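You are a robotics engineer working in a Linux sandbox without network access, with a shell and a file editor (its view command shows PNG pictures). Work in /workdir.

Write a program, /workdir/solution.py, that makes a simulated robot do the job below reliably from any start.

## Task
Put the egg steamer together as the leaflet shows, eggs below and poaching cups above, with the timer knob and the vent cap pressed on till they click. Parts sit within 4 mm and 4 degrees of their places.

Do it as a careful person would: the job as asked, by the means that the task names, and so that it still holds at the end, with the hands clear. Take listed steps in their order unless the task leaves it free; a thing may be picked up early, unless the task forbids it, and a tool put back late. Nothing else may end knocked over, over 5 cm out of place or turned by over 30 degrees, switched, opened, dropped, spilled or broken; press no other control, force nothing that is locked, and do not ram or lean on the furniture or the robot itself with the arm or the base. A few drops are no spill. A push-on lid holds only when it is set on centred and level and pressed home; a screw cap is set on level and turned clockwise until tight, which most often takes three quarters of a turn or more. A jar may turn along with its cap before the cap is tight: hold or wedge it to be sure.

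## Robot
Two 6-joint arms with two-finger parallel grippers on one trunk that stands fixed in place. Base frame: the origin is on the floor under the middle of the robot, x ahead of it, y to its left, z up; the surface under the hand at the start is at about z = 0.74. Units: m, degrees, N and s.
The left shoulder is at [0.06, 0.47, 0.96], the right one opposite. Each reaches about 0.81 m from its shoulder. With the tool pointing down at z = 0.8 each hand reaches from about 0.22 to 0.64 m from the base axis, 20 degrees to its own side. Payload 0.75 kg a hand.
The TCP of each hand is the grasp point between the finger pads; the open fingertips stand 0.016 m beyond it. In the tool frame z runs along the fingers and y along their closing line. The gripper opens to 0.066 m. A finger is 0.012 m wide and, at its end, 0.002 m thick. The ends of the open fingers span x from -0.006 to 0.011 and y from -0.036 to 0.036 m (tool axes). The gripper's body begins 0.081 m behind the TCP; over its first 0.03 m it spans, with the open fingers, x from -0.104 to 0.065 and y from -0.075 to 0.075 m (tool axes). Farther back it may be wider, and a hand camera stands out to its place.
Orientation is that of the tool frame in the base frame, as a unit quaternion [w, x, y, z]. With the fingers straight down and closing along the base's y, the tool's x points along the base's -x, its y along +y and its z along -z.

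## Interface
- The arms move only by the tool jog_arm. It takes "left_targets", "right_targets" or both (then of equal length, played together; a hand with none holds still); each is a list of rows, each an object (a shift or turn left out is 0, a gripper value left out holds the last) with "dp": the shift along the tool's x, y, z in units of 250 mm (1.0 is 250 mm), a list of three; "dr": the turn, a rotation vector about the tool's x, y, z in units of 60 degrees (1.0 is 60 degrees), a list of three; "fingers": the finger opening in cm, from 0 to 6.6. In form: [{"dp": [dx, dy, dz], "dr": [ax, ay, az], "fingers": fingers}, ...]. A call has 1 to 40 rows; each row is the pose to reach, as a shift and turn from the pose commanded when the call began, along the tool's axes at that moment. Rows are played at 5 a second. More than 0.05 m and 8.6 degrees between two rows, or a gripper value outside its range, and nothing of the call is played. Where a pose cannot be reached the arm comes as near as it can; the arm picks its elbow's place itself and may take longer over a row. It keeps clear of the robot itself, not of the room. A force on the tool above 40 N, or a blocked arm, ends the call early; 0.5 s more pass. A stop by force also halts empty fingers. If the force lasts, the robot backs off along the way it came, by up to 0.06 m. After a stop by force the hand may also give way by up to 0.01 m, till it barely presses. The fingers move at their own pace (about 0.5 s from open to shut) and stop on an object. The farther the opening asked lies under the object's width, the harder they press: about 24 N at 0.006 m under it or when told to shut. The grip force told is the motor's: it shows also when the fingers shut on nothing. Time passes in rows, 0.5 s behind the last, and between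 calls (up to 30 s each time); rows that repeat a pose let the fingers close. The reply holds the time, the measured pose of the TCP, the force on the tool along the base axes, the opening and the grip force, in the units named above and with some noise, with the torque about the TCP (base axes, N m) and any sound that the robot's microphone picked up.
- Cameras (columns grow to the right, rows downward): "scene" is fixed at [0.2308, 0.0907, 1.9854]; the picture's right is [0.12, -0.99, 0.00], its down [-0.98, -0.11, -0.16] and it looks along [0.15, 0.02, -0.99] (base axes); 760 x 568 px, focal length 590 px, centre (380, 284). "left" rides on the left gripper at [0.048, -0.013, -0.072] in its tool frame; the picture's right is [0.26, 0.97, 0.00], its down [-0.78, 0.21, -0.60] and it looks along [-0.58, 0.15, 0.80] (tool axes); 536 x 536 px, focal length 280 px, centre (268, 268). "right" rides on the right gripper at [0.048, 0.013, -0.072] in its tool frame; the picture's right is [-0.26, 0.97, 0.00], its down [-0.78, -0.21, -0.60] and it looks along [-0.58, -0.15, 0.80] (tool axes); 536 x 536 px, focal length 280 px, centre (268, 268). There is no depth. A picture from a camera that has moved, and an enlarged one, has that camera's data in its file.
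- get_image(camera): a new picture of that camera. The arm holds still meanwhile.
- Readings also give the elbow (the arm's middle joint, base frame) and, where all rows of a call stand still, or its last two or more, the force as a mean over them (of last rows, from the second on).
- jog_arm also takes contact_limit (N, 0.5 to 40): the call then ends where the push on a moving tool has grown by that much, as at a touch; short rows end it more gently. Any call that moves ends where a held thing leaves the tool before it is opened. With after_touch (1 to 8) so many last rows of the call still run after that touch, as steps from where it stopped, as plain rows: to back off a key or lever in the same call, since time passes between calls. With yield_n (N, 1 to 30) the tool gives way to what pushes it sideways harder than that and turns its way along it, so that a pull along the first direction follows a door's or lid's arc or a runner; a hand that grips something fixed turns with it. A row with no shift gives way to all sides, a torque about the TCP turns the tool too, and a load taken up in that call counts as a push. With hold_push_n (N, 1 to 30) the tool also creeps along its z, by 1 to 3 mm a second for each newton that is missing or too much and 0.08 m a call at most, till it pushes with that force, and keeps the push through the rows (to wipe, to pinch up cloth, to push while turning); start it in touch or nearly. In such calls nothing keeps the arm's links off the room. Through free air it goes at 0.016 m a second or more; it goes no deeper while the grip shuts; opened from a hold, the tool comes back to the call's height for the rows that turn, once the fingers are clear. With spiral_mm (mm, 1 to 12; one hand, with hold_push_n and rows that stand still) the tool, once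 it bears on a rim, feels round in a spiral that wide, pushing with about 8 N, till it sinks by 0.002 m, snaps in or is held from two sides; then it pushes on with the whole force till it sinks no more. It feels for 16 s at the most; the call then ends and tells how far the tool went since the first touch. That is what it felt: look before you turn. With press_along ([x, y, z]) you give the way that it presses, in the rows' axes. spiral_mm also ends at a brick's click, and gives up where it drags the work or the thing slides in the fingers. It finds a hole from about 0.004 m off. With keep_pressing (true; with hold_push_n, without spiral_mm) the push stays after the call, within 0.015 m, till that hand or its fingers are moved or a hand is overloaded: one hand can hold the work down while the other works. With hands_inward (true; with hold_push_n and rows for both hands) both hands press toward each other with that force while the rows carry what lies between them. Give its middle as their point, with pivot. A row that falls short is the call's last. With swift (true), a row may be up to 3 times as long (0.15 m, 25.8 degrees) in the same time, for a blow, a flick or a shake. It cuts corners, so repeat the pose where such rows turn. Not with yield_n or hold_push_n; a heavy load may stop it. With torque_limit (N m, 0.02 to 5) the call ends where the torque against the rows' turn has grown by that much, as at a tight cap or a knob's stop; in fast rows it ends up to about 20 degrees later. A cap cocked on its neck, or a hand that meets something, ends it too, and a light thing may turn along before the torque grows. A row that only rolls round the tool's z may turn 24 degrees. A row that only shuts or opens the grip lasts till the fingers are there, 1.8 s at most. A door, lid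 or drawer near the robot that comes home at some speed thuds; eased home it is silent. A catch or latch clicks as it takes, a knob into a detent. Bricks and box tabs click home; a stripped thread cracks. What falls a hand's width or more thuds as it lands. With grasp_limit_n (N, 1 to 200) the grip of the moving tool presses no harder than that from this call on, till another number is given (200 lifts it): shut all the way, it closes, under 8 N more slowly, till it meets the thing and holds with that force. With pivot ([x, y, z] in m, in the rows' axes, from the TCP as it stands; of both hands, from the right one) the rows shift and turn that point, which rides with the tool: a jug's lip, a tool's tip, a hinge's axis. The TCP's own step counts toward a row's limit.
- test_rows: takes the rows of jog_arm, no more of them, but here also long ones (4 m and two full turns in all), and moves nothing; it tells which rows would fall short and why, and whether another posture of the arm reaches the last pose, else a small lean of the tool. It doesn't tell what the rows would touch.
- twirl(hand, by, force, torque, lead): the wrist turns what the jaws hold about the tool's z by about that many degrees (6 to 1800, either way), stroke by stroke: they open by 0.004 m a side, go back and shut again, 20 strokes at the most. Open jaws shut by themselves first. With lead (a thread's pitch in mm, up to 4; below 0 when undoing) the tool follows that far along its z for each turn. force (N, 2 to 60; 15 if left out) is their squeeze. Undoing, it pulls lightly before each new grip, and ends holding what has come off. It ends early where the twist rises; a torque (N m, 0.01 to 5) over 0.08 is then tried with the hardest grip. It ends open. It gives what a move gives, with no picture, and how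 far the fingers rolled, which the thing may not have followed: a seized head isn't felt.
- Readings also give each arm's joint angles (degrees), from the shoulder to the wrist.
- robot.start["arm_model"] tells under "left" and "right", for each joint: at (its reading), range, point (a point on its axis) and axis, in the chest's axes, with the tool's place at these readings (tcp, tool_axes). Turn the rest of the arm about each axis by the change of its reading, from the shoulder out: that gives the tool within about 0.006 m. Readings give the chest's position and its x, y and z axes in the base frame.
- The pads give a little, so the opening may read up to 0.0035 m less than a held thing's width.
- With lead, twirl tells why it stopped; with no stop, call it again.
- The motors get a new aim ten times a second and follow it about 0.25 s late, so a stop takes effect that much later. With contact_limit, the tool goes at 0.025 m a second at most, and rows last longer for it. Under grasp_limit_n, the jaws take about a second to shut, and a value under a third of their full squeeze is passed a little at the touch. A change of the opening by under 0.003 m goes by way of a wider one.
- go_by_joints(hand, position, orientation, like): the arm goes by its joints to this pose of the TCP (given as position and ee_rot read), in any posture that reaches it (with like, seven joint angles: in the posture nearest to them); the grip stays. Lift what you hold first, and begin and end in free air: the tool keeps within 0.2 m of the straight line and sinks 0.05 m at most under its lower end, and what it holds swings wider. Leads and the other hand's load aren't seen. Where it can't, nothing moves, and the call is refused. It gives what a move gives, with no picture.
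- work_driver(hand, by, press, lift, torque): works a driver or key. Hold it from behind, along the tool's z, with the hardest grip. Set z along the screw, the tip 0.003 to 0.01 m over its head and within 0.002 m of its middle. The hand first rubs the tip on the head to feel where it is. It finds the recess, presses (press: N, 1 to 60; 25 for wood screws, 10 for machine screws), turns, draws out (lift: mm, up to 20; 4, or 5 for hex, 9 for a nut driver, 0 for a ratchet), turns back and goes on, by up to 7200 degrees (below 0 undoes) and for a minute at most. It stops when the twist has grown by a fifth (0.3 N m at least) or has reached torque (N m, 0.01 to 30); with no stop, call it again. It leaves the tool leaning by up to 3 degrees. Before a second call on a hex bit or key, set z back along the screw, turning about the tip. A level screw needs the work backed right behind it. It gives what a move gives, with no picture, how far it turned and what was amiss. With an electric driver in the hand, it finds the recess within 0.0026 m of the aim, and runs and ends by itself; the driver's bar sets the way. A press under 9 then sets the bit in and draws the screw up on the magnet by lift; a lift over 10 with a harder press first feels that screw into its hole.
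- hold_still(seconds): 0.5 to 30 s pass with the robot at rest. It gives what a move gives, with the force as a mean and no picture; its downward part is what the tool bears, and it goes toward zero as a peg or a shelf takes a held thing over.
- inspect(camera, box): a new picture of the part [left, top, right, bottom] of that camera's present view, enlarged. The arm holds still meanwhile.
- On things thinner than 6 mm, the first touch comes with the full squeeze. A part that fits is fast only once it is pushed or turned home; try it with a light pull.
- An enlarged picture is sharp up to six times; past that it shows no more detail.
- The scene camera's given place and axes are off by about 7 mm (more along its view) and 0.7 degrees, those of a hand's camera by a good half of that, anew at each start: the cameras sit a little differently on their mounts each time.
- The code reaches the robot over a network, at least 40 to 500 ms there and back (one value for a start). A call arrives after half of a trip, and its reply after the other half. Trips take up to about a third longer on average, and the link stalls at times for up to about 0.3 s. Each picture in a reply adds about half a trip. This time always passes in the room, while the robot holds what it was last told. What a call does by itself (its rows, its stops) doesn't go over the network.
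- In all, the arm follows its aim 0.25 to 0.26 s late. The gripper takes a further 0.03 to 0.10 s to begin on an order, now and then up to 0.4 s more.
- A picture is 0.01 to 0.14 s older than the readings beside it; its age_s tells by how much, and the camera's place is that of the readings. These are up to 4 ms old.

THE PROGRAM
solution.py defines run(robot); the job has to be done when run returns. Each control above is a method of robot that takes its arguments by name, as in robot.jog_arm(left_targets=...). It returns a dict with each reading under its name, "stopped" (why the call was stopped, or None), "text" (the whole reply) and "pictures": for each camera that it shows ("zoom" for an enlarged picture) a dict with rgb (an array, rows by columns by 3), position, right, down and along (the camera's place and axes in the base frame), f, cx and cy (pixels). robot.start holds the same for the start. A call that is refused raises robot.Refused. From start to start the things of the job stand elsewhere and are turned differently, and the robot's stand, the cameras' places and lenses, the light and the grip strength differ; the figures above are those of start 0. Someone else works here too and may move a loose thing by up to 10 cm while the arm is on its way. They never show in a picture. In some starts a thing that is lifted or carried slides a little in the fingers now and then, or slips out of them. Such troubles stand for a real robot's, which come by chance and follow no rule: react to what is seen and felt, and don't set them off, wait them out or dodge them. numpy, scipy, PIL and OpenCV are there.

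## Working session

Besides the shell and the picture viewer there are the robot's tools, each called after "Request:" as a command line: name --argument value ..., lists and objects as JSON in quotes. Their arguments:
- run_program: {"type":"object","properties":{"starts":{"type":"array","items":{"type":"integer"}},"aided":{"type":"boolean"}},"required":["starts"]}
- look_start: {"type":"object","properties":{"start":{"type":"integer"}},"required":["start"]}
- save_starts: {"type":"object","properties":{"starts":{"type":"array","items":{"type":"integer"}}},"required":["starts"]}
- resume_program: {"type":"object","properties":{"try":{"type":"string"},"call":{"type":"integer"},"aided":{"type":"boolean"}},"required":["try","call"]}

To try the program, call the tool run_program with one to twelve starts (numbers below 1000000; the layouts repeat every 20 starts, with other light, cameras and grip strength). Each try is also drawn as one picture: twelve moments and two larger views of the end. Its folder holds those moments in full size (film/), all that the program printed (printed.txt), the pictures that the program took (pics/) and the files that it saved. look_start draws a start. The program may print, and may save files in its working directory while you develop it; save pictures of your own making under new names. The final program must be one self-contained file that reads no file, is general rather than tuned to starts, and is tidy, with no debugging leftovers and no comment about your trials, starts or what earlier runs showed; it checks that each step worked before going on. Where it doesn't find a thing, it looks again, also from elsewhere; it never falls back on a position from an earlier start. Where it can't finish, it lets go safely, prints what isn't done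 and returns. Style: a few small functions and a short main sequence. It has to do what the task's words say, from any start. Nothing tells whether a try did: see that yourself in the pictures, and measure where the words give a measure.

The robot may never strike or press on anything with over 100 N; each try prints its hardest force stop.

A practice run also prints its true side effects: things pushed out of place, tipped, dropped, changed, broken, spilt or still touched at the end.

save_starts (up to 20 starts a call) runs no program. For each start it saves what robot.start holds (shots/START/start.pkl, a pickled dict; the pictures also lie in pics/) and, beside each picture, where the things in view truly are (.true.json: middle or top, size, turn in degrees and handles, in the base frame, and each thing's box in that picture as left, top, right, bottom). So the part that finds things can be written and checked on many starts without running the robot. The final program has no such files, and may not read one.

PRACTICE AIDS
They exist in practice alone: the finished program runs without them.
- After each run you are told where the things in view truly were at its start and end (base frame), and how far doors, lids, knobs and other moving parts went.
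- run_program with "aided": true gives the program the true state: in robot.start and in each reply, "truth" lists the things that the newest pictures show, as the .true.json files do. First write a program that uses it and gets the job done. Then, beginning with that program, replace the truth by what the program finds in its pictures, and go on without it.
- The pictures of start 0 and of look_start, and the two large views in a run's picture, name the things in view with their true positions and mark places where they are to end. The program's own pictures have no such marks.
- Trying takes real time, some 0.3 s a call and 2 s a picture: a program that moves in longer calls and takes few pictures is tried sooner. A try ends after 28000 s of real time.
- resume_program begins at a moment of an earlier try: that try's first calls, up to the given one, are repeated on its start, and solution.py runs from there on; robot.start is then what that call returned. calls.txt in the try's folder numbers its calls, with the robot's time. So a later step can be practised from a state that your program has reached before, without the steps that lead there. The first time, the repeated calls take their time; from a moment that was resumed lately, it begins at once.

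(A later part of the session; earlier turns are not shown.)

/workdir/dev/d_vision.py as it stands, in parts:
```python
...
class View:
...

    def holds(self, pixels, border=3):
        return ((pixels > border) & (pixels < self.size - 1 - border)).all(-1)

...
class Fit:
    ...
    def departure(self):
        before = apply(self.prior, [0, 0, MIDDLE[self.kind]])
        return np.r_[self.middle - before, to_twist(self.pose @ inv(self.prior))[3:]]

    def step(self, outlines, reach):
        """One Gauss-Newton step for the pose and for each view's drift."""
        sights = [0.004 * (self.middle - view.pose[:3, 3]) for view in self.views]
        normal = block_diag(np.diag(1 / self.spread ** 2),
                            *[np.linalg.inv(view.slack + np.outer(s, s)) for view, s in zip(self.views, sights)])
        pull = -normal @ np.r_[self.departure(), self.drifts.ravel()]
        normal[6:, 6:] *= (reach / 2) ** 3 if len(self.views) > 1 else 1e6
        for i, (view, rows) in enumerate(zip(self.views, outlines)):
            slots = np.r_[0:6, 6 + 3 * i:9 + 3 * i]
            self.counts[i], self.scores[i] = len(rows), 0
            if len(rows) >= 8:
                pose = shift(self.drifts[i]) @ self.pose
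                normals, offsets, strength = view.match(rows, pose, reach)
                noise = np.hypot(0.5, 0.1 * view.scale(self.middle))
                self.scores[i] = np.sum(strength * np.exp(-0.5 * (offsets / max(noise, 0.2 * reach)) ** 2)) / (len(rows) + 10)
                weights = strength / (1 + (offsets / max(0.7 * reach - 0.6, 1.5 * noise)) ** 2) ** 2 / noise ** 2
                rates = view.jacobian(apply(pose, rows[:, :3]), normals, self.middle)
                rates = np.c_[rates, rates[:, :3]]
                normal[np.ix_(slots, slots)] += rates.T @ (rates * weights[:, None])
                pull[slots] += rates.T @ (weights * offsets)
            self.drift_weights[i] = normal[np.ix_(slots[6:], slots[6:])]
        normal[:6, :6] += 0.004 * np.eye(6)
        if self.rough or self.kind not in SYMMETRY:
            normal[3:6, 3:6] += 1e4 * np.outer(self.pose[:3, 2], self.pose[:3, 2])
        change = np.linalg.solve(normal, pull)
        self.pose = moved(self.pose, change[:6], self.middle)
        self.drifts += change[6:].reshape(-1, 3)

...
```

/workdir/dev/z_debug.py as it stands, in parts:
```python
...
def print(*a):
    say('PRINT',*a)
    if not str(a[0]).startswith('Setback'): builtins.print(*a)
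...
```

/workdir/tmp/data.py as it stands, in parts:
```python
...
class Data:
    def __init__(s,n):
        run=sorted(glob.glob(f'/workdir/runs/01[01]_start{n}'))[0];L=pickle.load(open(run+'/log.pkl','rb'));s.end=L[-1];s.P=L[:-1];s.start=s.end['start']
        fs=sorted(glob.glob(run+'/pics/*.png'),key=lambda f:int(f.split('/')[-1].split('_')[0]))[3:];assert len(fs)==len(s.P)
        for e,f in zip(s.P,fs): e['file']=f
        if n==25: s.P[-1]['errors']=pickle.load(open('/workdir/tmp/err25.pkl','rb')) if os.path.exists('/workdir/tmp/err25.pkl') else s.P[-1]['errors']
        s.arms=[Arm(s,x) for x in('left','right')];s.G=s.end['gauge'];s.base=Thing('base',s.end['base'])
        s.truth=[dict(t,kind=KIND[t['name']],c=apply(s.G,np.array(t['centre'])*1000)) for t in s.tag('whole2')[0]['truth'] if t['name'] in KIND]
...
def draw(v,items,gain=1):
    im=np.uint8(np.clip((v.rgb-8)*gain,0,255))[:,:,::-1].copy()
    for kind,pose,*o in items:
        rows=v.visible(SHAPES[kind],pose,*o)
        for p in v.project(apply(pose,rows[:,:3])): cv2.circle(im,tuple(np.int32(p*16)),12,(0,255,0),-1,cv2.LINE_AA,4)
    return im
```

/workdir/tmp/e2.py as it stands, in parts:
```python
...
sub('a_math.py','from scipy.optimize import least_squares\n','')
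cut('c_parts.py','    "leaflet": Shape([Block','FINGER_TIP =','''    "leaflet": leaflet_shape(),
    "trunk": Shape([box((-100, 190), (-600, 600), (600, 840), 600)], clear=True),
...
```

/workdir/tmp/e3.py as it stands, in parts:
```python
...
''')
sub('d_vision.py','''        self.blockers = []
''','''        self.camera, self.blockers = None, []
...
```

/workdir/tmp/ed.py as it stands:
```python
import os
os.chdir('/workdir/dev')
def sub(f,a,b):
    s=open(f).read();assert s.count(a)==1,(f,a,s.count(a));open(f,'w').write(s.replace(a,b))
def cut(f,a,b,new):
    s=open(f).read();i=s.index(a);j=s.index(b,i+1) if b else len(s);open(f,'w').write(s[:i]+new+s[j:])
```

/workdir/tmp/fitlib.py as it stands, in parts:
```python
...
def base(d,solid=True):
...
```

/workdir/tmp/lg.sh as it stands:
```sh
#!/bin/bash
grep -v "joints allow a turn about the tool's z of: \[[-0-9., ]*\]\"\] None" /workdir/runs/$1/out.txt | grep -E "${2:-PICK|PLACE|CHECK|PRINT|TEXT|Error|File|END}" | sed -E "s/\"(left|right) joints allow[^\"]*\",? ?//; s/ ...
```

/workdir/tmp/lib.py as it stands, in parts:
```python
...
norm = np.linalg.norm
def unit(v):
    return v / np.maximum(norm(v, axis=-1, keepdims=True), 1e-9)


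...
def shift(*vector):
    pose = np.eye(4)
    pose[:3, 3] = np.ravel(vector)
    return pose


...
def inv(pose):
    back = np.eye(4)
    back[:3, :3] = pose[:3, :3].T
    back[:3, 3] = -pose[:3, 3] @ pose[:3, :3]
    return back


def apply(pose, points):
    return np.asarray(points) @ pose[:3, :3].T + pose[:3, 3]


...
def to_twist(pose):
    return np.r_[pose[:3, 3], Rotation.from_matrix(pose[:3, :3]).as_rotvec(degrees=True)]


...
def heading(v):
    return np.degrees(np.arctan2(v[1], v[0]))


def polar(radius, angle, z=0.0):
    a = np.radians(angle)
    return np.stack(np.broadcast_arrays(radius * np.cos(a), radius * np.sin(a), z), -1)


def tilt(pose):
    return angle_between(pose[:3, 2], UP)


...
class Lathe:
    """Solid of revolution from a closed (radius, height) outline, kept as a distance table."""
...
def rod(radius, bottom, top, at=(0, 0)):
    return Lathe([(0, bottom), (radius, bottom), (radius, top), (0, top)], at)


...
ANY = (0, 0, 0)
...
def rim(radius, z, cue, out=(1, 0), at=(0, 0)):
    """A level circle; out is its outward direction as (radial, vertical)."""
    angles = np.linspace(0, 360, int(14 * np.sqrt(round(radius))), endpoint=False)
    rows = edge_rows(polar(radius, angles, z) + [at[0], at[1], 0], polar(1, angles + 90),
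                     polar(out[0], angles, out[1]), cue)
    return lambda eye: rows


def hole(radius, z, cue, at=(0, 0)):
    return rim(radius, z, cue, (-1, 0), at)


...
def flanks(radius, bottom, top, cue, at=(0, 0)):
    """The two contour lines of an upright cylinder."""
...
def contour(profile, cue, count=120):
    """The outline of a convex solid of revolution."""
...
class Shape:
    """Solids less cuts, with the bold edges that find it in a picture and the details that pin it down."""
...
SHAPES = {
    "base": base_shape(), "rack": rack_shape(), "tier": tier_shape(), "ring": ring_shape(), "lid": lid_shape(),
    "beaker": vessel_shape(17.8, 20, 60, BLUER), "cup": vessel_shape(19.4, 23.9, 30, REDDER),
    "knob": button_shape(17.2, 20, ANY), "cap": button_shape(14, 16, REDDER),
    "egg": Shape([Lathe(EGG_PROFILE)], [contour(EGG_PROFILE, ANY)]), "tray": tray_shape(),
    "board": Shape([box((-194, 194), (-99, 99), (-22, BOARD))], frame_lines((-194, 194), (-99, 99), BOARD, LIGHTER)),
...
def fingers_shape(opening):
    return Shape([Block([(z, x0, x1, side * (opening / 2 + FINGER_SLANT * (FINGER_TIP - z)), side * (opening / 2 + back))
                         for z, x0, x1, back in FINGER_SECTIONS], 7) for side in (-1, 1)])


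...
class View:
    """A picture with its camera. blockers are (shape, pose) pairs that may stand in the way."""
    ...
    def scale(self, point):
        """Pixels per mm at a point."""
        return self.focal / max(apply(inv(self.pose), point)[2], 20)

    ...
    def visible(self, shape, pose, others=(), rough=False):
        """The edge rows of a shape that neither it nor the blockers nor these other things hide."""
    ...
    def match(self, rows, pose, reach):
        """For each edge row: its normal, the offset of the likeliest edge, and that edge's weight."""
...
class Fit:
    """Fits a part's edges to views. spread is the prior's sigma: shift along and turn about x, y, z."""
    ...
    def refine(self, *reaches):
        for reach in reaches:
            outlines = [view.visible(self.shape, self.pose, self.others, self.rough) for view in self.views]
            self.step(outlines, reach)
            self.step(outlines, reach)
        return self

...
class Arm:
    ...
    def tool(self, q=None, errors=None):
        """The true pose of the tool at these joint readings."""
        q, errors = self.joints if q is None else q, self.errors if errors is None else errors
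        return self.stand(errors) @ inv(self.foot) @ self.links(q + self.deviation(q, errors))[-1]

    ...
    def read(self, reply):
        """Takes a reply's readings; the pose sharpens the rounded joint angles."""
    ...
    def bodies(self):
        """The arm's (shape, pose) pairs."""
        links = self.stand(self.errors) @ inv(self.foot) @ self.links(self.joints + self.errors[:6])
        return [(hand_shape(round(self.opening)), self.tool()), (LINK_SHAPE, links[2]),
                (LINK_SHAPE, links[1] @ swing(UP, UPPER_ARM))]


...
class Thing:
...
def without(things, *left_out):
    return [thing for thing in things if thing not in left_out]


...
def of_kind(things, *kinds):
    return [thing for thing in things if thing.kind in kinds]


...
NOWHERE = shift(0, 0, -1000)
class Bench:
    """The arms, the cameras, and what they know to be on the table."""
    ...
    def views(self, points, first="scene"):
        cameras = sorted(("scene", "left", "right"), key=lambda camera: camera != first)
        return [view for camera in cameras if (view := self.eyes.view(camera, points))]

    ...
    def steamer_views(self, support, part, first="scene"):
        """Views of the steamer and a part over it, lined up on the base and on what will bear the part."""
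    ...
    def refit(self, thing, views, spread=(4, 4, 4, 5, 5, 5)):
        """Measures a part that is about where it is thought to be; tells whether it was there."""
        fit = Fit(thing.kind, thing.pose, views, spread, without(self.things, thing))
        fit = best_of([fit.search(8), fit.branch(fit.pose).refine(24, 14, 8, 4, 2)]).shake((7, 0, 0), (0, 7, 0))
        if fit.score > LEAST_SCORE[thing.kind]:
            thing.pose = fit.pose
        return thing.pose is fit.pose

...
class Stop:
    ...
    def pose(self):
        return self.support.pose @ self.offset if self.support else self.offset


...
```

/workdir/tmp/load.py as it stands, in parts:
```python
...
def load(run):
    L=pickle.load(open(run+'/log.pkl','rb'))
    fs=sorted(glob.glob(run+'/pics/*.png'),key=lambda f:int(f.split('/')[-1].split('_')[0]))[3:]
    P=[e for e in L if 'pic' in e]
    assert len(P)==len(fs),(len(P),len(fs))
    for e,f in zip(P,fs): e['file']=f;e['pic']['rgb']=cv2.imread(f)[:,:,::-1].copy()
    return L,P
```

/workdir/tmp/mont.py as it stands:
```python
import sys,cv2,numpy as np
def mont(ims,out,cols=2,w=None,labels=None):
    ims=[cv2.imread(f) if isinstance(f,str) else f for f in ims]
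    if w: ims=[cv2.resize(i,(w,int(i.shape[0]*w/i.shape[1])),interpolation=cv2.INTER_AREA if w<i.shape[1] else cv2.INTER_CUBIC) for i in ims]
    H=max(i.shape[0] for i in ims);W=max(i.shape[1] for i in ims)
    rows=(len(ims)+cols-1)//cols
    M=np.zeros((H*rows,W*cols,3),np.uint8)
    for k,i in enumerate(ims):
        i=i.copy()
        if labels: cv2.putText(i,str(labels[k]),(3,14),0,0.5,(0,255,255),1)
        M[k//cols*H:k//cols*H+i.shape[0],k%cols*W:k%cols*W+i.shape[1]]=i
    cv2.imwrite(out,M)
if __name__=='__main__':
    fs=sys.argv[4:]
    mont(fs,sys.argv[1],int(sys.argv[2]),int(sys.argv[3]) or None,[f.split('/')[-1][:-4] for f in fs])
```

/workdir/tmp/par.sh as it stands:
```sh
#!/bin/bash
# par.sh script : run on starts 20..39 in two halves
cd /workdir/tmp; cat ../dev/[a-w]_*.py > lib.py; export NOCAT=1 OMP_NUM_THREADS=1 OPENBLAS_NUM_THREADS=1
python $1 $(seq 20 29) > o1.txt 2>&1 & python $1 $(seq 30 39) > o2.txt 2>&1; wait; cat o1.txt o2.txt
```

```bash
cd /workdir/tmp; cat > runlog.py <<'EOF'
from data import *
class Run:
    """log.pkl of a dev run: view(id) rebuilds a View, things(id) the things at that time"""
    def __init__(s,name):
        s.dir='/workdir/runs/'+name;s.L=[]
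        with open(s.dir+'/log.pkl','rb') as f:
            try:
                while 1: s.L.append(pickle.load(f))
            except EOFError: pass
        s.start=s.L[0]['start'];s.V={e['id']:e for e in s.L if e['what']=='view'};s.picks=[e for e in s.L if e['what']=='pick']
        s.files=sorted(glob.glob(s.dir+'/pics/*.png'),key=lambda f:int(f.split('/')[-1].split('_')[0]))[3:]
        s.b=Bench(s)
    def state(s,e):
        e=s.V[e] if isinstance(e,int) else e;b=s.b;b.things=[]
        for k,p,seated in e['things']:
            t=Thing(k,NOWHERE if p[2,3]<-900 else p);t.seated=seated;b.things.append(t)
        b.base=of_kind(b.things,'base')[0];b.eyes.scene=e['scene'];b.tried=list(e['tried'])
        for a,q,er,o,l in zip(b.arms,e['q'],e['errors'],e['opening'],e['load']):
            a.joints,a.errors,a.opening=q,er,o;a.load,a.grasp=(b.things[l[0]],l[1]) if l else (None,None)
        return b
    def view(s,i):
        e=s.V[i];T=e['pose']
        v=View(dict(rgb=cv2.imread(s.files[i-1])[:,:,::-1],position=T[:3,3]/1000,right=T[:3,0],down=T[:3,1],along=T[:3,2],f=e['focal'],cx=e['centre'][0]+.5,cy=e['centre'][1]+.5))
        v.camera=e['camera'];v.slack=np.eye(3)*(0.3 if v.camera=='scene' else 2);v.id=i
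        for a in s.b.arms: v.blockers+=[(fingers_shape(round(a.opening)),a.tool())] if a.side==v.camera else a.bodies()
        return v
    def feed(s,ids):
        """bench whose views() returns these pictures"""
        b=s.state(ids[0]);b.views=lambda *a:[s.view(i) for i in ids];return b
def edge_offsets(v,shape,pose,others,reach=6):
    """median outward offset (mm) and mean strength of each edge"""
    out=[]
    for ed in [*shape.edges,*shape.details]:
        sh=Shape(shape.solids,[ed],cuts=shape.cuts,clear=shape.clear);rows=v.visible(sh,pose,others)
        if len(rows)<6: out.append('   -    ');continue
        n,o,w=v.match(rows,pose,reach);k=w>.3
        out.append('%5.1f/%2.0f'%(np.median(o[k])/v.scale(pose[:3,3]) if k.any() else 0,min(99,100*w.mean())))
    return ' '.join(out)
EOF
./lg.sh 013_start30 'PICK|PLACE|anchor|refit|CHECK' 200 | head -40; ls ../runs/013_start30/pics | wc -l;  ls ../runs/013_start30/pics | tail -3
```

```text
 185.2 PICK knob right [443. -177. 755.] tilt 1 lean 1 call 111 cpu 57
 221.8 refit knob True 0.70 [70.] moved [0.4 -0.1 0.9 -0.5 -0.5 0. ] [81] d002
 231.4 PLACE knob seat [478. -102. 775.] tilt 0 lean 0 call 118
 234.3 anchor base [-0.1 0.1 -0. ] base [0. 0. 0.] drift [0. 0.1 -0.3] [0.3 0.1 -0.8] [-0.1 -0.1 -0.3]
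 234.3 refit knob True 0.68 [74. 0. 60.] moved [-0.1 0.7 -4.1 1. -2.4 0.1] [82, 83, 84] d003
 243.8 anchor base [-0. 0. -0.] base [0. 0. 0.] drift [0.2 0.2 -0.1] [0.3 0.1 -0.8] [-0.2 -0. -0.3]
 243.8 refit knob True 0.65 [72. 0. 49.] moved [-0.4 -0.1 -0.1 -0.1 -0. -0.1] [85, 86, 87] d004
 257.8 anchor base [0.1 -0. -0. ] base [0. 0. 0.] drift [0.1 0.1 -0.1] [-0.3 0.1 -0.3] [0. -0.7 -0.3]
 257.8 refit knob True 0.72 [70. 66. 77.] moved [0.3 -0.6 -0.3 -1.2 1.5 -0. ] [89, 90, 91] d005
 257.8 CHECK knob True [1.9]
 265.3 refit knob True 0.61 [61.] moved [-1. -0.2 4.5 1.2 -0.4 0. ] [92] d006
 283.9 anchor base [-0.1 0. 0. ] base [0. 0. 0.] drift [0. 0. -0.1] [-0.3 0.2 -0.2] [0. -0.7 0.7]
 283.9 refit knob True 0.70 [67. 62. 79.] moved [0.8 0.4 -5.7 -1.1 0.2 0.1] [94, 95, 96] d007
 283.9 CHECK knob True [1.8]
 291.8 refit knob True 0.60 [60.] moved [-0.9 -0.4 4.6 1.2 -0.3 0. ] [97] d008
 312.5 anchor base [0. 0. -0.] base [0. 0. 0.] drift [0. 0. -0.] [-0.3 0.1 -0.3] [0.1 -0.7 0.2]
 312.5 refit knob True 0.70 [67. 64. 79.] moved [0.9 0.4 -4.6 -1.2 0.3 0.1] [99, 100, 101] d009
 312.5 CHECK knob True [1.8]
 320.5 refit knob True 0.62 [62.] moved [-1. -0.3 4.6 1.2 -0.3 0. ] [102] d010
 341.1 anchor base [-0.1 -0.1 0. ] base [0. 0. 0.] drift [0.1 -0. -0. ] [-0.3 0.1 -0.2] [-0.4 -0.4 0.6]
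 341.1 refit knob True 0.70 [67. 64. 78.] moved [1. 0.3 -4.6 -1.2 0.3 0.1] [104, 105, 106] d011
 341.1 CHECK knob True [1.9]
 341.1 PICK beaker right [371. -121. 782.] tilt 0 lean 9 call 186 cpu 68
 350.3 refit beaker True 0.73 [73.] moved [0.2 0.2 -0.1 -0.1 -0.2 0. ] [108] d012
 362.2 PLACE beaker seat [542. -102. 763.] tilt 0 lean 9 call 194
 367.2 anchor base [0. 0. -0.] base [0. 0. 0.] drift [-0.1 0.2 -0.4] [0.1 -0. -0. ] [-0.3 0.1 -0.3]
 367.2 refit beaker True 0.45 [47. 0. 41.] moved [-0.2 -0.4 0.2 -0.2 0.1 0. ] err [-0.3 -0.7 1.4] tilt 0.2/0 [109, 110, 111] d013
 378.8 anchor base [-0. 0. 0.] base [0. 0. 0.] drift [0.2 0.2 -0.4] [0. -0. -0.] [-0.3 0.1 -0.2]
 378.8 refit beaker True 0.54 [58. 0. 47.] moved [-0.2 -0. -0. -0. 0. 0. ] err [-0.1 -0.9 1.1] tilt 0.4/0 [112, 113, 114] d014
 392.7 anchor base [-0. -0.1 -0. ] base [0. 0. 0.] drift [0.1 -0. -0. ] [-0.3 0.2 -0.1] [-0.4 -0.4 0.8]
 392.7 refit beaker True 0.56 [59. 53. 57.] moved [0.4 -0.4 0.4 -0.1 0.6 -0. ] err [-0.2 -0.5 1.6] tilt 0.5/0 [116, 117, 118] d015
 392.7 CHECK beaker True [1.4]
 392.7 PICK rack left [337. 355. 773.] tilt 0 lean 16 call 216 cpu 72
 401.5 refit rack True 0.69 [69.] moved [0.5 0.6 -0.4 -0. 0. -0. ] [120] d016
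 411.5 PLACE rack seat [508. 26. 782.] tilt 0 lean 16 call 223
 418.3 anchor base [0.2 0.1 -0. ] base [0. 0. 0.] drift [0.3 -0.4 -0.4] [0.1 0.2 -0.5] [-0.1 -0.4 0. ]
 418.3 refit rack True 0.70 [73. 70. 68.] moved [0.5 0. -1.7 -0. 0. -0. ] err [0.1 -0.7 0. ] tilt 0.5/1 [121, 122, 123] d017
 426.6 anchor base [-0. 0. -0.] base [0. 0. 0.] drift [0.3 -0.6 -0.4] [0.1 0.1 -0.4] [-0.2 -0.3 0.5]
 426.6 refit rack True 0.71 [73. 73. 68.] moved [-0. 0.1 -0.1 0.1 0.1 0. ] err [-0. -0.7 -0.2] tilt 0.2/0 [124, 125, 126] d018
 442.0 anchor base [-0.1 0.1 -0. ] base [0. 0. 0.] drift [0. 0.1 -0.4] [0.1 -0.1 -0.4] [0.3 -0.6 0.5]
292
304_zoom.png
305_scene.json
305_scene.png
```

```bash
cd /workdir/tmp; ./lg.sh 013_start30 'PICK|PLACE|anchor|refit|CHECK' 200 | sed -n 40,56p; cat > k1.py <<'EOF'
from runlog import *
R=Run('013_start30')
for ids,kind in (([94,95,96],'knob'),([97],'knob'),([85,86,87],'knob'),([124,125,126],'rack'),([128,129,130],'rack')):
    b=R.feed(ids);t=of_kind(b.things,kind)[0]
    if len(ids)>1: V=b.steamer_views(b.base,t);b.refit(t,V)
    else: V=b.views()
    print(kind,ids,to_twist(inv(b.base.pose)@t.pose))
    for v in V: print('  ',v.camera.ljust(5),'%.1f'%v.scale(t.middle),edge_offsets(v,t.shape,t.pose,without(b.things,t),8))
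    if ids[0] in(94,128):
        for v in V: print('  base',v.camera.ljust(5),edge_offsets(v,b.base.shape,b.base.pose,without(b.things,b.base),4))
    if ids==[97]: cv2.imwrite('a.png',draw(V[0],[(kind,t.pose)],1.5))
    if ids[0]==128: cv2.imwrite('b.png',draw(V[1],[(kind,t.pose,[b.base])],1.2))
EOF
python k1.py; rm -f m.png; python mont.py m.png 2 700 a.png b.png
```

```text
 442.0 anchor base [-0.1 0.1 -0. ] base [0. 0. 0.] drift [0. 0.1 -0.4] [0.1 -0.1 -0.4] [0.3 -0.6 0.5]
 442.0 refit rack True 0.72 [72. 71. 72.] moved [-0. -0. 0.1 0.2 0.1 -0. ] err [0.9 -0. 0.1] tilt 0.0/0 [128, 129, 130] d019
 442.0 CHECK rack True [1.7]
 442.0 PICK egg left [420. 161. 768.] tilt 44 lean 12 call 243 cpu 82
 458.9 refit egg True 0.67 [67.] moved [0.9 0.6 -0.3 -0.1 0.7 -0. ] [132] d020
 469.4 PLACE egg seat [558. 25. 789.] tilt 0 lean 33 call 251
 479.1 anchor base [0.1 -0.1 0. ] rack [0.9 0.5 -0.3] drift [0. 0.3 -0.7] [-5.2 -3.1 16.3] [-1.8 -6.9 2.6]
 479.1 refit egg True 0.73 [68. 74. 78.] moved [-0.1 -0.5 -0.3 0.2 2. -0. ] err [0.1 -0.9 1.7] tilt 2.2/1 [133, 134, 135] d021
 486.9 anchor base [0. 0. -0.] rack [0.9 0.5 -0.2] drift [0.1 0.2 -0.6] [-5.2 -3.1 16.3] [-1.6 -6.7 2.6]
 486.9 refit egg True 0.74 [72. 75. 75.] moved [0. 0.1 -0.2 0.2 -0.5 0. ] err [-0.7 -0.5 2.4] tilt 0.5/1 [136, 137, 138] d022
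 501.5 anchor base [-0.2 0. 0. ] rack [0.8 0.7 -0.4] drift [-5.8 -3.7 17.8] [-1.7 7.5 1.9] [-1.9 -7.5 2.9]
 501.5 refit egg True 0.73 [83. 65. 69.] moved [-0.3 -0.3 0.5 -0.2 0.1 0. ] err [0. -0.8 1.6] tilt 0.5/1 [140, 141, 142] d023
 501.5 CHECK egg True [0.7]
knob [94, 95, 96] [128.2 -30.1  34.   -2.   -0.3  90.1]
   scene 2.2   0.5/99   0.3/97
   left  2.0   0.4/99   0.2/98
   right 2.1   0.4/99   0.2/97
  base scene  -0.0/98   0.0/96  -0.1/96   0.0/88  -1.2/91  -0.0/99  -0.0/98  -0.0/99   0.0/99   0.0/99   0.0/98    -      -0.1/99
  base left    0.0/89   0.1/94   0.0/99   0.0/64   0.5/81   0.0/92   0.1/99   0.1/99   0.1/99    -        -        -        -    
  base right   0.1/92   0.1/85   0.0/97  -0.0/76  -0.0/82  -0.0/99   0.0/97   0.0/99   0.1/94   0.1/99  -0.0/98    -      -0.0/98
knob [97] [128.2 -30.1  34.   -2.   -0.3  90.1]
   right 6.2   0.1/92   0.2/91
knob [85, 86, 87] [128.1 -30.4  48.8  -0.4  -0.4  90.1]
   right 3.6   0.5/96   0.4/96
   scene 2.2    -        -    
   left  2.0   0.3/97   0.5/97
rack [124, 125, 126] [ 0.2 -0.1 56.8 -0.1 -0.1 -0.1]
   left  2.5   1.0/96   0.1/99   0.3/91    -        -        -      -0.0/99  -0.1/96  -0.0/98   0.2/97   0.7/96  -0.1/95  -0.1/98
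   scene 2.2   1.0/97    -        -      -0.1/99  -0.3/98    -       0.1/94    -        -      -0.6/99  -0.3/88  -0.2/99  -0.4/93
   right 1.9   0.6/89  -0.1/86   0.6/92  -0.0/78  -0.0/85   0.3/90  -0.0/89  -0.1/96   0.0/89  -0.2/76  -0.0/82   0.3/84   0.0/89
rack [128, 129, 130] [ 0.5  0.9 39.1  0.   0.  -0.3]
   scene 2.2   0.9/95  -0.3/91   0.1/86   0.0/98  -0.2/99  -0.5/98   0.1/98  -0.6/97   0.1/97  -0.5/97  -0.1/95  -0.2/98  -0.1/98
   left  2.4   0.7/93  -0.1/98   0.1/92  -0.3/93   0.0/99   0.0/91   0.0/99  -0.0/90  -0.1/99  -0.3/98   0.0/98  -0.2/90   0.0/99
   right 1.8   0.5/93  -0.1/80   0.2/95   0.2/90   0.0/97   0.1/90  -0.0/97  -0.5/87   0.1/86  -0.1/83  -0.0/96  -0.4/91  -0.1/96
  base scene  -0.0/99   0.0/97   0.0/99   0.2/98  -1.3/91  -0.0/99   0.0/98  -0.0/99   0.1/99   0.0/99   0.0/96    -      -0.1/80
  base left    0.0/97   0.1/94   0.0/99    -       0.5/73   0.0/92   0.1/99   0.1/99    -        -        -        -        -    
  base right   0.1/95   0.1/94   0.1/99  -0.1/93   0.1/78  -0.0/98  -0.0/96   0.1/99   0.1/99   0.1/99  -0.0/98    -       0.1/99
```

View /workdir/tmp/m.png

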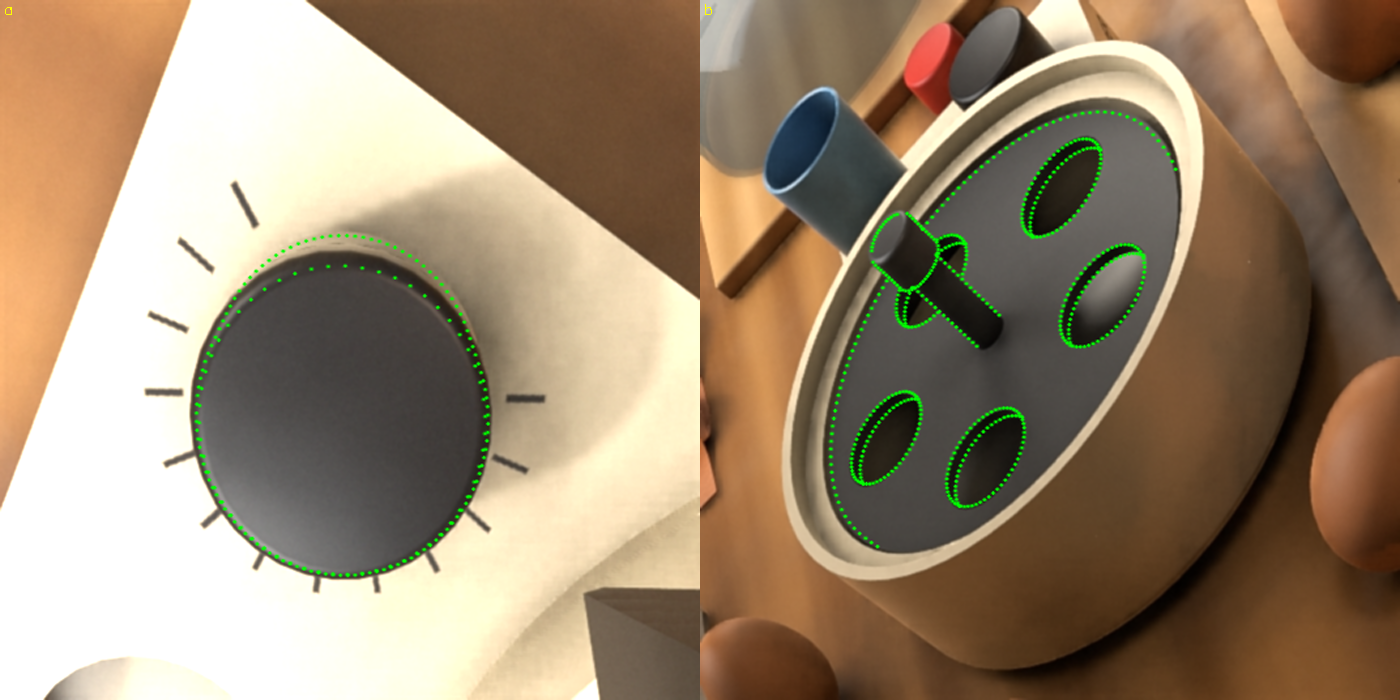

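```bash
cd /workdir/tmp; cat t3.py | head -30; python - <<'EOF'
from data import *
d=Data(22);print([(e['tag'],e['cam']) for e in d.P][-56:-40])
EOF
```

```text
from data import *
for n in map(int,sys.argv[1:]):
    d=Data(n);W=d.view(d.tag('whole')[0]);SP=pickle.load(open(f'spots{n}.pkl','rb'));t0=time.time()
    things=[Thing(k,p) for k,p in pickle.load(open(f'found{n}.pkl','rb')) if k in FURNITURE]
    f=identify('base',SP['base'][0],[d.view(d.tag('base')[0])],things);s='base %d %s'%(100*f.score,to_twist(inv(d.base.pose)@f.pose)[[5]]);things.append(d.base)
    things+=[Thing(k,resting(k,p,np.eye(4),things)) for k in SP for p in SP[k] if k!='base']
    for kind in ['tier','rack','lid','ring','beaker','cup','cap','egg']:
        s+=f' {kind}:'
        for t,spot,me in zip([t for t in d.truth if t['kind']==kind],SP[kind],of_kind(things,kind)):
            V=[d.view(e) for e in d.tag('part') if e['of']['centre']==t['centre']]
            for v in V: v.slack=2*np.eye(3)
            f=identify(kind,spot,V,without(things,me));me.pose=f.pose
            e=apply(f.pose,f.shape.centre)-t['c'];et=tilt(f.pose)-t['tilt'];s+=' %d'%(100*f.score)
            if norm(e)>5 or abs(et)>4: s+='(%s %d/%d)'%(e.round(),et,t['tilt'])
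    print(n,s,round(time.time()-t0),flush=True)
    pickle.dump([(t.kind,t.pose) for t in things],open(f'fine{n}.pkl','wb'))
[('', 'right'), ('', 'right'), ('', 'right'), ('', 'right'), ('', 'right'), ('', 'right'), ('', 'right'), ('', 'right'), ('whole', 'left'), ('whole', 'right'), ('whole2', 'scene'), ('part', 'scene'), ('part', 'left'), ('part', 'right'), ('part', 'scene'), ('part', 'left')]
```

```bash
cd /workdir; cd tmp; cat > k2.py <<'EOF'
from runlog import *
import collections
def offs(v,shape,pose,others,reach=5):
    out=[]
    for ed in [*shape.edges,*shape.details]:
        sh=Shape(shape.solids,[ed],cuts=shape.cuts,clear=shape.clear);rows=v.visible(sh,pose,others)
        if len(rows)<6: out.append(np.nan);continue
        n,o,w=v.match(rows,pose,reach);k=w>.3
        out.append(np.median(o[k])/v.scale(pose[:3,3]) if k.sum()>4 else np.nan)
    return out
A=collections.defaultdict(list);Z=collections.defaultdict(list)
for n in map(int,sys.argv[1:]):
    d=Data(n);things=[Thing(k,p) for k,p in pickle.load(open(f'fine{n}.pkl','rb'))];seen=set()
    for t in d.truth:
        if t['kind']=='base' or t['kind'] in seen: continue
        seen.add(t['kind']);me=min(of_kind(things,t['kind']),key=lambda x:norm(x.middle-t['c']))
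        V=[d.view(e) for e in d.tag('part') if e['of']['centre']==t['centre']]
        for v in V: v.slack=2*np.eye(3)
        f=Fit(me.kind,me.pose,V,[4,4,4,5,5,5],without(things,me)).refine(5,3,2);Z[me.kind].append([*(apply(f.pose,f.shape.centre)-t['c']),tilt(f.pose)-t['tilt'],100*f.score])
        for v,dr in zip(V,f.drifts): A[me.kind,v.pose[2,3]>1500].append(offs(v,me.shape,shift(dr)@f.pose,without(things,me)))
import warnings;warnings.simplefilter('ignore')
for k in sorted(Z): print(k,np.median(Z[k],0),'hand',np.nanmedian(A[k,False],0)[:7],'scene',np.nanmedian(A[k,True],0)[:7])
EOF
./par.sh k2.py
```

```text
beaker [ 0.4 -0.2 -0.5  0.2 64.2] hand [0.  0.1] scene [0.  0.1]
cap [ 1.   0.1 -2.   1.  70.3] hand [ 0. -0.] scene [-0. -0.]
cup [ 0.1  0.4  0.2  0.2 53.3] hand [-0. -0.] scene [-0.  0.]
egg [-0.4  0.4  1.1  0.2 68.4] hand [0.] scene [-0.]
lid [ 0.4  0.5 -0.7  0.1 52.5] hand [ 0. -0.  0.  0.] scene [-0.6  0.   0.1  0. ]
rack [-0.5 -0.1  2.5  0.1 53.6] hand [-0.  -0.   0.1 -0.3  0.1 -0.   0.1] scene [-0.   0.2  0.2 -0.   0.  -0.   0. ]
ring [ 0.1  0.5 -0.3  0.3 33.3] hand [0.2 0.7 0.1 0.1 0. ] scene [0.2 0.2 0.1 0.1 0.1]
tier [ 0.2  0.2 -0.4  0.  84.1] hand [0.  0.1 0.1 0.1 0.  0.  0.1] scene [ 0.  -0.  -0.  -0.1 -0.4  0.1  0. ]
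beaker [-0.2  0.2 -0.7  0.2 63.2] hand [0.  0.1] scene [0.  0.1]
cap [ 0.   0.5 -1.5  0.8 69.2] hand [ 0. -0.] scene [-0.  0.]
cup [-0.4  0.4  0.2  0.3 56.3] hand [0. 0.] scene [0. 0.]
egg [-0.7  0.1  1.2  0.5 67. ] hand [0.] scene [0.]
lid [-0.4  0.6 -0.4  0.1 54.2] hand [ 0.  -0.1  0.   0. ] scene [-0.6  0.   0.1  0.1]
rack [-0.3  0.5  1.7  0.1 58. ] hand [ 0.  -0.   0.1 -0.1 -0.   0.   0.1] scene [-0.   0.2  0.1 -0.  -0.  -0.1 -0. ]
ring [-0.2  0.3 -0.3  0.3 34.2] hand [ 0.2  0.8  0.2  0.1 -0. ] scene [0.3 0.2 0.1 0.1 0.1]
tier [-0.3  0.6 -0.1  0.  85.7] hand [ 0.   0.   0.1  0.  -0.   0.   0.1] scene [-0.  -0.   0.  -0.1 -0.5  0.1  0. ]
```

```bash
cd /workdir/tmp; python - <<'EOF'
from ed import *
sub('d_vision.py','''        """One Gauss-Newton step for the pose and for each view's drift."""
        sights = [0.004 * (self.middle - view.pose[:3, 3]) for view in self.views]
        normal = block_diag(np.diag(1 / self.spread ** 2),
                            *[np.linalg.inv(view.slack + np.outer(s, s)) for view, s in zip(self.views, sights)])''','''        """One Gauss-Newton step for the pose and for each view's drift across its line of sight."""
        sights = [unit(self.middle - view.pose[:3, 3]) for view in self.views]
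        normal = block_diag(np.diag(1 / self.spread ** 2),
                            *[np.linalg.inv(view.slack) + 1e3 * np.outer(s, s) for view, s in zip(self.views, sights)])''')
s=open('c_parts.py').read().replace('74.9','76');open('c_parts.py','w').write(s)
EOF
./par.sh k2.py
```

```text
beaker [ 0.2 -0.1 -1.1  0.2 64.4] hand [-0.   0.1] scene [0.  0.1]
cap [ 1.9  0.5 -4.8  0.9 67. ] hand [-0. -0.] scene [-0.1 -0.1]
cup [ 0.   0.8 -1.   0.2 50.2] hand [-0.  0.] scene [-0.  0.]
egg [-1.5  0.5  4.2 -0.2 65.4] hand [0.] scene [0.]
lid [ 0.4 -0.  -1.6  0.2 52. ] hand [-0.  -0.1  0.   0. ] scene [-0.5 -0.1  0.1  0.1]
rack [-0.1  0.4  0.5  0.2 33.5] hand [-0.3 -0.   0.2 -0.4 -0.1 -0.2  0. ] scene [-0.1  0.2  0.2 -0.6  0.2 -0.6  0.1]
ring [-0.2  1.1 -1.   0.3 34.6] hand [0.3 0.7 0.2 0.1 0. ] scene [0.4 0.3 0.1 0.  0. ]
tier [-0.   0.6 -0.1  0.  84.1] hand [0.  0.1 0.1 0.1 0.  0.1 0.1] scene [ 0.  -0.   0.  -0.1 -0.4  0.1  0. ]
beaker [ 0.3 -0.3 -2.3  0.3 63.5] hand [-0.   0.1] scene [-0.   0.1]
cap [ 1.3  0.8 -3.5  0.9 65.4] hand [-0.  -0.1] scene [-0.1 -0. ]
cup [-0.4  0.8  0.2  0.2 54.6] hand [-0.   0.1] scene [0. 0.]
egg [-2.2  0.2  3.7  0.5 62.1] hand [0.] scene [0.]
lid [ 0.2 -0.5 -1.8  0.2 54.3] hand [ 0. -0.  0.  0.] scene [-0.4 -0.2  0.1  0.1]
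rack [-0.1 -1.7 -0.1  0.2 39.1] hand [-0.3  0.   0.2 -0.3 -0.1 -0.3  0.2] scene [-0.1  0.2  0.2 -0.7  0.2 -0.5 -0. ]
ring [-0.5  1.  -1.3  0.3 34.5] hand [ 0.2  0.7  0.3  0.1 -0. ] scene [ 0.3  0.3  0.1 -0.   0. ]
tier [-0.1  1.3 -0.1  0.1 85.7] hand [ 0.   0.   0.1  0.1 -0.   0.   0.1] scene [-0.  -0.  -0.  -0.1 -0.5  0.   0. ]
```

```bash
cd /workdir/tmp; python - <<'EOF'
from ed import *
cut('d_vision.py','''        """One Gauss-Newton step''','''        for i, (view, rows) in enumerate''','''        """One Gauss-Newton step for the pose and for each view's drift.

        A drift along the line of sight stands for an error in the part's apparent size.
        """
        firmness = (reach / 2) ** 3 if len(self.views) > 1 else 1e6
        blocks = [np.diag(1 / self.spread ** 2)]
        for view in self.views:
            across, depth_doubt = view.across(self.middle), 0.4 * view.focal / view.scale(self.middle) / self.shape.radius
            blocks.append(firmness * across @ np.linalg.inv(view.slack) @ across
                          + (reach / 2) ** 3 * (np.eye(3) - across) / depth_doubt ** 2)
        normal = block_diag(*blocks)
        pull = -normal @ np.r_[self.departure(), self.drifts.ravel()]
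''')
sub('d_vision.py','''    def holds(self, pixels''','''    def across(self, point):
        """The matrix that keeps what lies across the line of sight to a point."""
        sight = unit(point - self.pose[:3, 3])
        return np.eye(3) - np.outer(sight, sight)

    def holds(self, pixels''')
EOF
python - <<'EOF'
from data import *
for n in (20,21,22,30,35):
    d=Data(n);print(n,{t['kind']:t.get('size') for t in d.truth if t['kind'] in('rack','cap','ring','base')},[t['size'] for t in d.truth if t['kind']=='egg'][:2])
EOF
sed -i 's/^import warnings/print([np.round(z,1)[[2,4]].tolist() for z in Z["rack"]])\nimport warnings/' k2.py; ./par.sh k2.py | head -9
```

```text
20 {'base': [0.253, 0.182, 0.065], 'rack': [0.15, 0.15, 0.062], 'ring': [0.17, 0.17, 0.06], 'cap': [0.028, 0.028, 0.016]} [[0.04, 0.042, 0.057], [0.04, 0.042, 0.057]]
21 {'base': [0.253, 0.182, 0.065], 'rack': [0.15, 0.15, 0.062], 'ring': [0.17, 0.17, 0.06], 'cap': [0.028, 0.028, 0.016]} [[0.04, 0.042, 0.057], [0.04, 0.042, 0.057]]
22 {'base': [0.253, 0.182, 0.065], 'rack': [0.15, 0.15, 0.062], 'ring': [0.17, 0.17, 0.06], 'cap': [0.028, 0.028, 0.016]} [[0.04, 0.042, 0.057], [0.04, 0.042, 0.057]]
30 {'base': [0.253, 0.182, 0.065], 'rack': [0.15, 0.15, 0.062], 'ring': [0.17, 0.17, 0.06], 'cap': [0.028, 0.028, 0.016]} [[0.04, 0.042, 0.057], [0.04, 0.042, 0.057]]
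35 {'base': [0.253, 0.182, 0.065], 'rack': [0.15, 0.15, 0.062], 'ring': [0.17, 0.17, 0.06], 'cap': [0.028, 0.028, 0.016]} [[0.04, 0.042, 0.057], [0.04, 0.042, 0.057]]
[[1.1, 31.4], [2.3, 34.2], [2.2, 33.7], [-1.4, 54.6], [0.3, 29.6], [0.7, 38.1], [-0.0, 29.2], [1.9, 32.9], [1.2, 27.6], [-1.7, 32.4]]
beaker [ 0.3 -0.1 -0.3  0.2 63.8] hand [0.  0.1] scene [0.  0.1]
cap [ 0.6  0.2 -1.   1.  70. ] hand [ 0. -0.] scene [-0.  0.]
cup [ 0.1  0.2  0.2  0.2 54.7] hand [-0. -0.] scene [-0.  0.]
egg [-0.1  0.3  0.3  0.2 68.4] hand [0.] scene [-0.]
lid [ 0.4  0.5 -0.8  0.1 52.4] hand [ 0. -0.  0.  0.] scene [-0.6  0.   0.1  0. ]
rack [-0.3  0.2  0.9  0.2 32.6] hand [-0.3 -0.   0.2 -0.4 -0.  -0.2  0. ] scene [-0.2  0.2  0.2 -0.6  0.2 -0.6  0.1]
ring [ 0.1  0.5 -0.3  0.3 33.3] hand [ 0.2  0.7  0.1  0.1 -0. ] scene [0.2 0.2 0.1 0.1 0.1]
tier [ 0.2  0.3 -0.4  0.  84.1] hand [0.  0.1 0.1 0.1 0.  0.  0.1] scene [ 0.  -0.  -0.  -0.1 -0.4  0.1  0. ]
```

```bash
cd /workdir/tmp; cat > k3.py <<'EOF'
from runlog import *
ims=[]
for n in (30,22):
    d=Data(n);things=[Thing(k,p) for k,p in pickle.load(open(f'fine{n}.pkl','rb'))]
    t=[t for t in d.truth if t['kind']=='rack'][0];me=of_kind(things,'rack')[0]
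    V=[d.view(e) for e in d.tag('part') if e['of']['centre']==t['centre']]
    for v in V: v.slack=2*np.eye(3)
    f=Fit(me.kind,me.pose,V,[4,4,4,5,5,5],without(things,me)).refine(5,3,2);print(f.scores,f.drifts,t['yaw'],heading(f.pose[:3,0]))
    for i,(v,dr) in enumerate(zip(V[:2],f.drifts)): cv2.imwrite(f'a{n}{i}.png',draw(v,[('rack',shift(dr)@f.pose)],1.3));ims.append(f'a{n}{i}.png')
os.system('rm -f m.png; python mont.py m.png 2 700 '+' '.join(ims))
EOF
python k3.py
```

```text
[0.4 0.3 0.6] [[-0.2 -0.5  1.1]
 [ 0.1 -1.2 -0.5]
 [-0.2  6.8 -2.4]] 20.0 19.899038024905984
[0.4 0.3 0.3] [[-0.3 -1.   0. ]
 [ 0.3  0.8 -0. ]
 [ 0.   0.2  0.5]] -23.0 49.18894495592737
```

View /workdir/tmp/m.png

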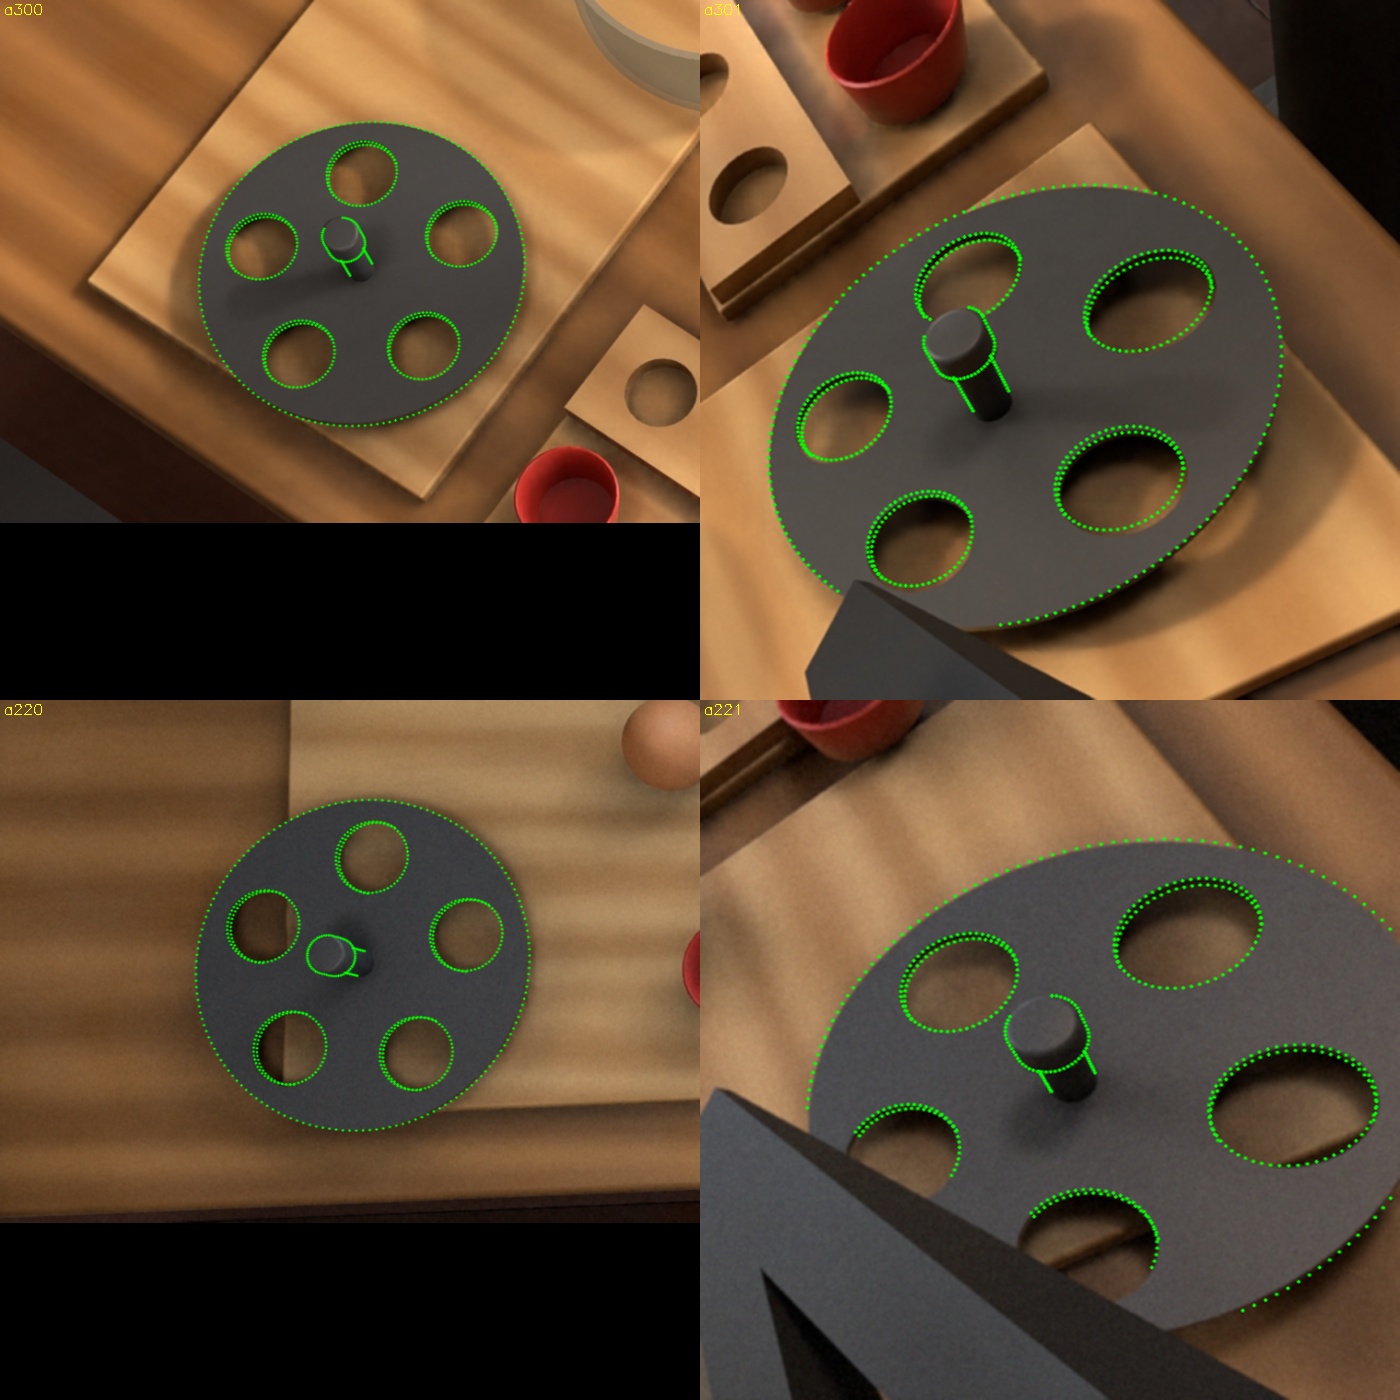

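```bash
cd /workdir/tmp; cat > k4.py <<'EOF'
from runlog import *
def tune(kind,build,p,cases,steps=(.4,.2,.1)):
    def ev(p):
        lib.SHAPES[kind]=build(**p);F=[Fit(kind,c[0],c[1],[4,4,4,5,5,5],c[2]).refine(3,2) for c in cases];return np.mean([f.scores[f.counts>8].mean() for f in F]),F
    best,F=ev(p);print(kind,'start %.3f'%best)
    for st in steps:
        for k in p:
            for sg in (1,-1):
                while 1:
                    q=dict(p);q[k]+=sg*st;s,G=ev(q)
                    if s<best+.001: break
                    best,p,F=s,q,G
        for c,f in zip(cases,F): c[0]=f.pose
    print(kind,'%.3f'%best,{k:round(v,2) for k,v in p.items()})
    for c,f in zip(cases,F): print('   z %.1f'%(f.pose[2,3]-c[3]),'tilt %.1f'%tilt(f.pose),'scale%',np.array([-100*d@unit(f.middle-v.pose[:3,3])/norm(f.middle-v.pose[:3,3]) for d,v in zip(f.drifts,f.views)]))
def cases_of(run,idss,kind):
    R=Run(run);C=[]
    for ids in idss:
        b=R.feed(ids);t=of_kind(b.things,kind)[0];V=b.views();f=Fit('base',b.base.pose,V,[2,2,.05,.03,.03,2],without(b.things,b.base)).refine(4,3,2)
        for v,d in zip(V,f.drifts): v.pose=shift(-d)@v.pose;v.slack=.05*np.eye(3)
        b.refit(t,V);C.append([t.pose,V,without(b.things,t),b.base.pose[2,3]])
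    return C
if __name__=='__main__':
  if sys.argv[1]=='20':
    def rack(R,r,lo,head,top,hr):
        H=polar(50,18+72*np.arange(5))[:,:2]
        body=Lathe([(0,lo),(R,lo),(R,17),(5.8,17),(5.8,head),(hr,head),(hr,top),(0,top)])
        return Shape([body],[contour([(R,lo),(R,17)],ANY,160)],[flanks(5.8,17,head,ANY),contour([(hr,head),(hr,top-1.2),(hr-1.2,top)],ANY,60)]+[hole(r,z,ANY,at) for at in H for z in(lo,17)],[rod(r,-5,25,at) for at in H])
    tune('rack',rack,dict(R=75.85,r=16.8,lo=13,head=49.4,top=62,hr=8.7),cases_of('013_start30',([124,125,126],[128,129,130]),'rack'))
  else:
    def knob(r,h,e,rr,rz,foot): return Shape([Lathe([(0,0),(r-foot,0),(r,foot+.01),(r,h-e),(r-.3*e,h-.3*e),(r-e,h),(0,h)])],[contour([(r-foot,0),(r,foot+.01),(r,h-e),(r-e,h)],ANY)],[rim(r-rr,h-rz,ANY)])
    tune('knob',knob,dict(r=17.7,h=20,e=1.2,rr=.4,rz=.4,foot=.4),cases_of('013_start30',([94,95,96],[85,86,87],[82,83,84]),'knob'))
EOF
./par.sh k4.py
```

```text
rack start 0.704
rack 0.726 {'R': 76.05, 'r': 16.8, 'lo': 13.2, 'head': 49.8, 'top': 62.6, 'hr': 8.8}
   z 56.4 tilt 0.2 scale% [ 0.1 -0.1 -0.1]
   z 39.0 tilt 0.0 scale% [-0.  -0.1 -0.1]
knob start 0.677
knob 0.690 {'r': 17.8, 'h': 20.4, 'e': 1.2, 'rr': 0.4, 'rz': 0.5, 'foot': 0.2}
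   z 33.7 tilt 1.1 scale% [ 0.1  0.3 -1.2]
   z 48.1 tilt 0.4 scale% [ 0.   0.  -1.1]
   z 53.3 tilt 1.8 scale% [ 0.4  0.  -0.5]
```

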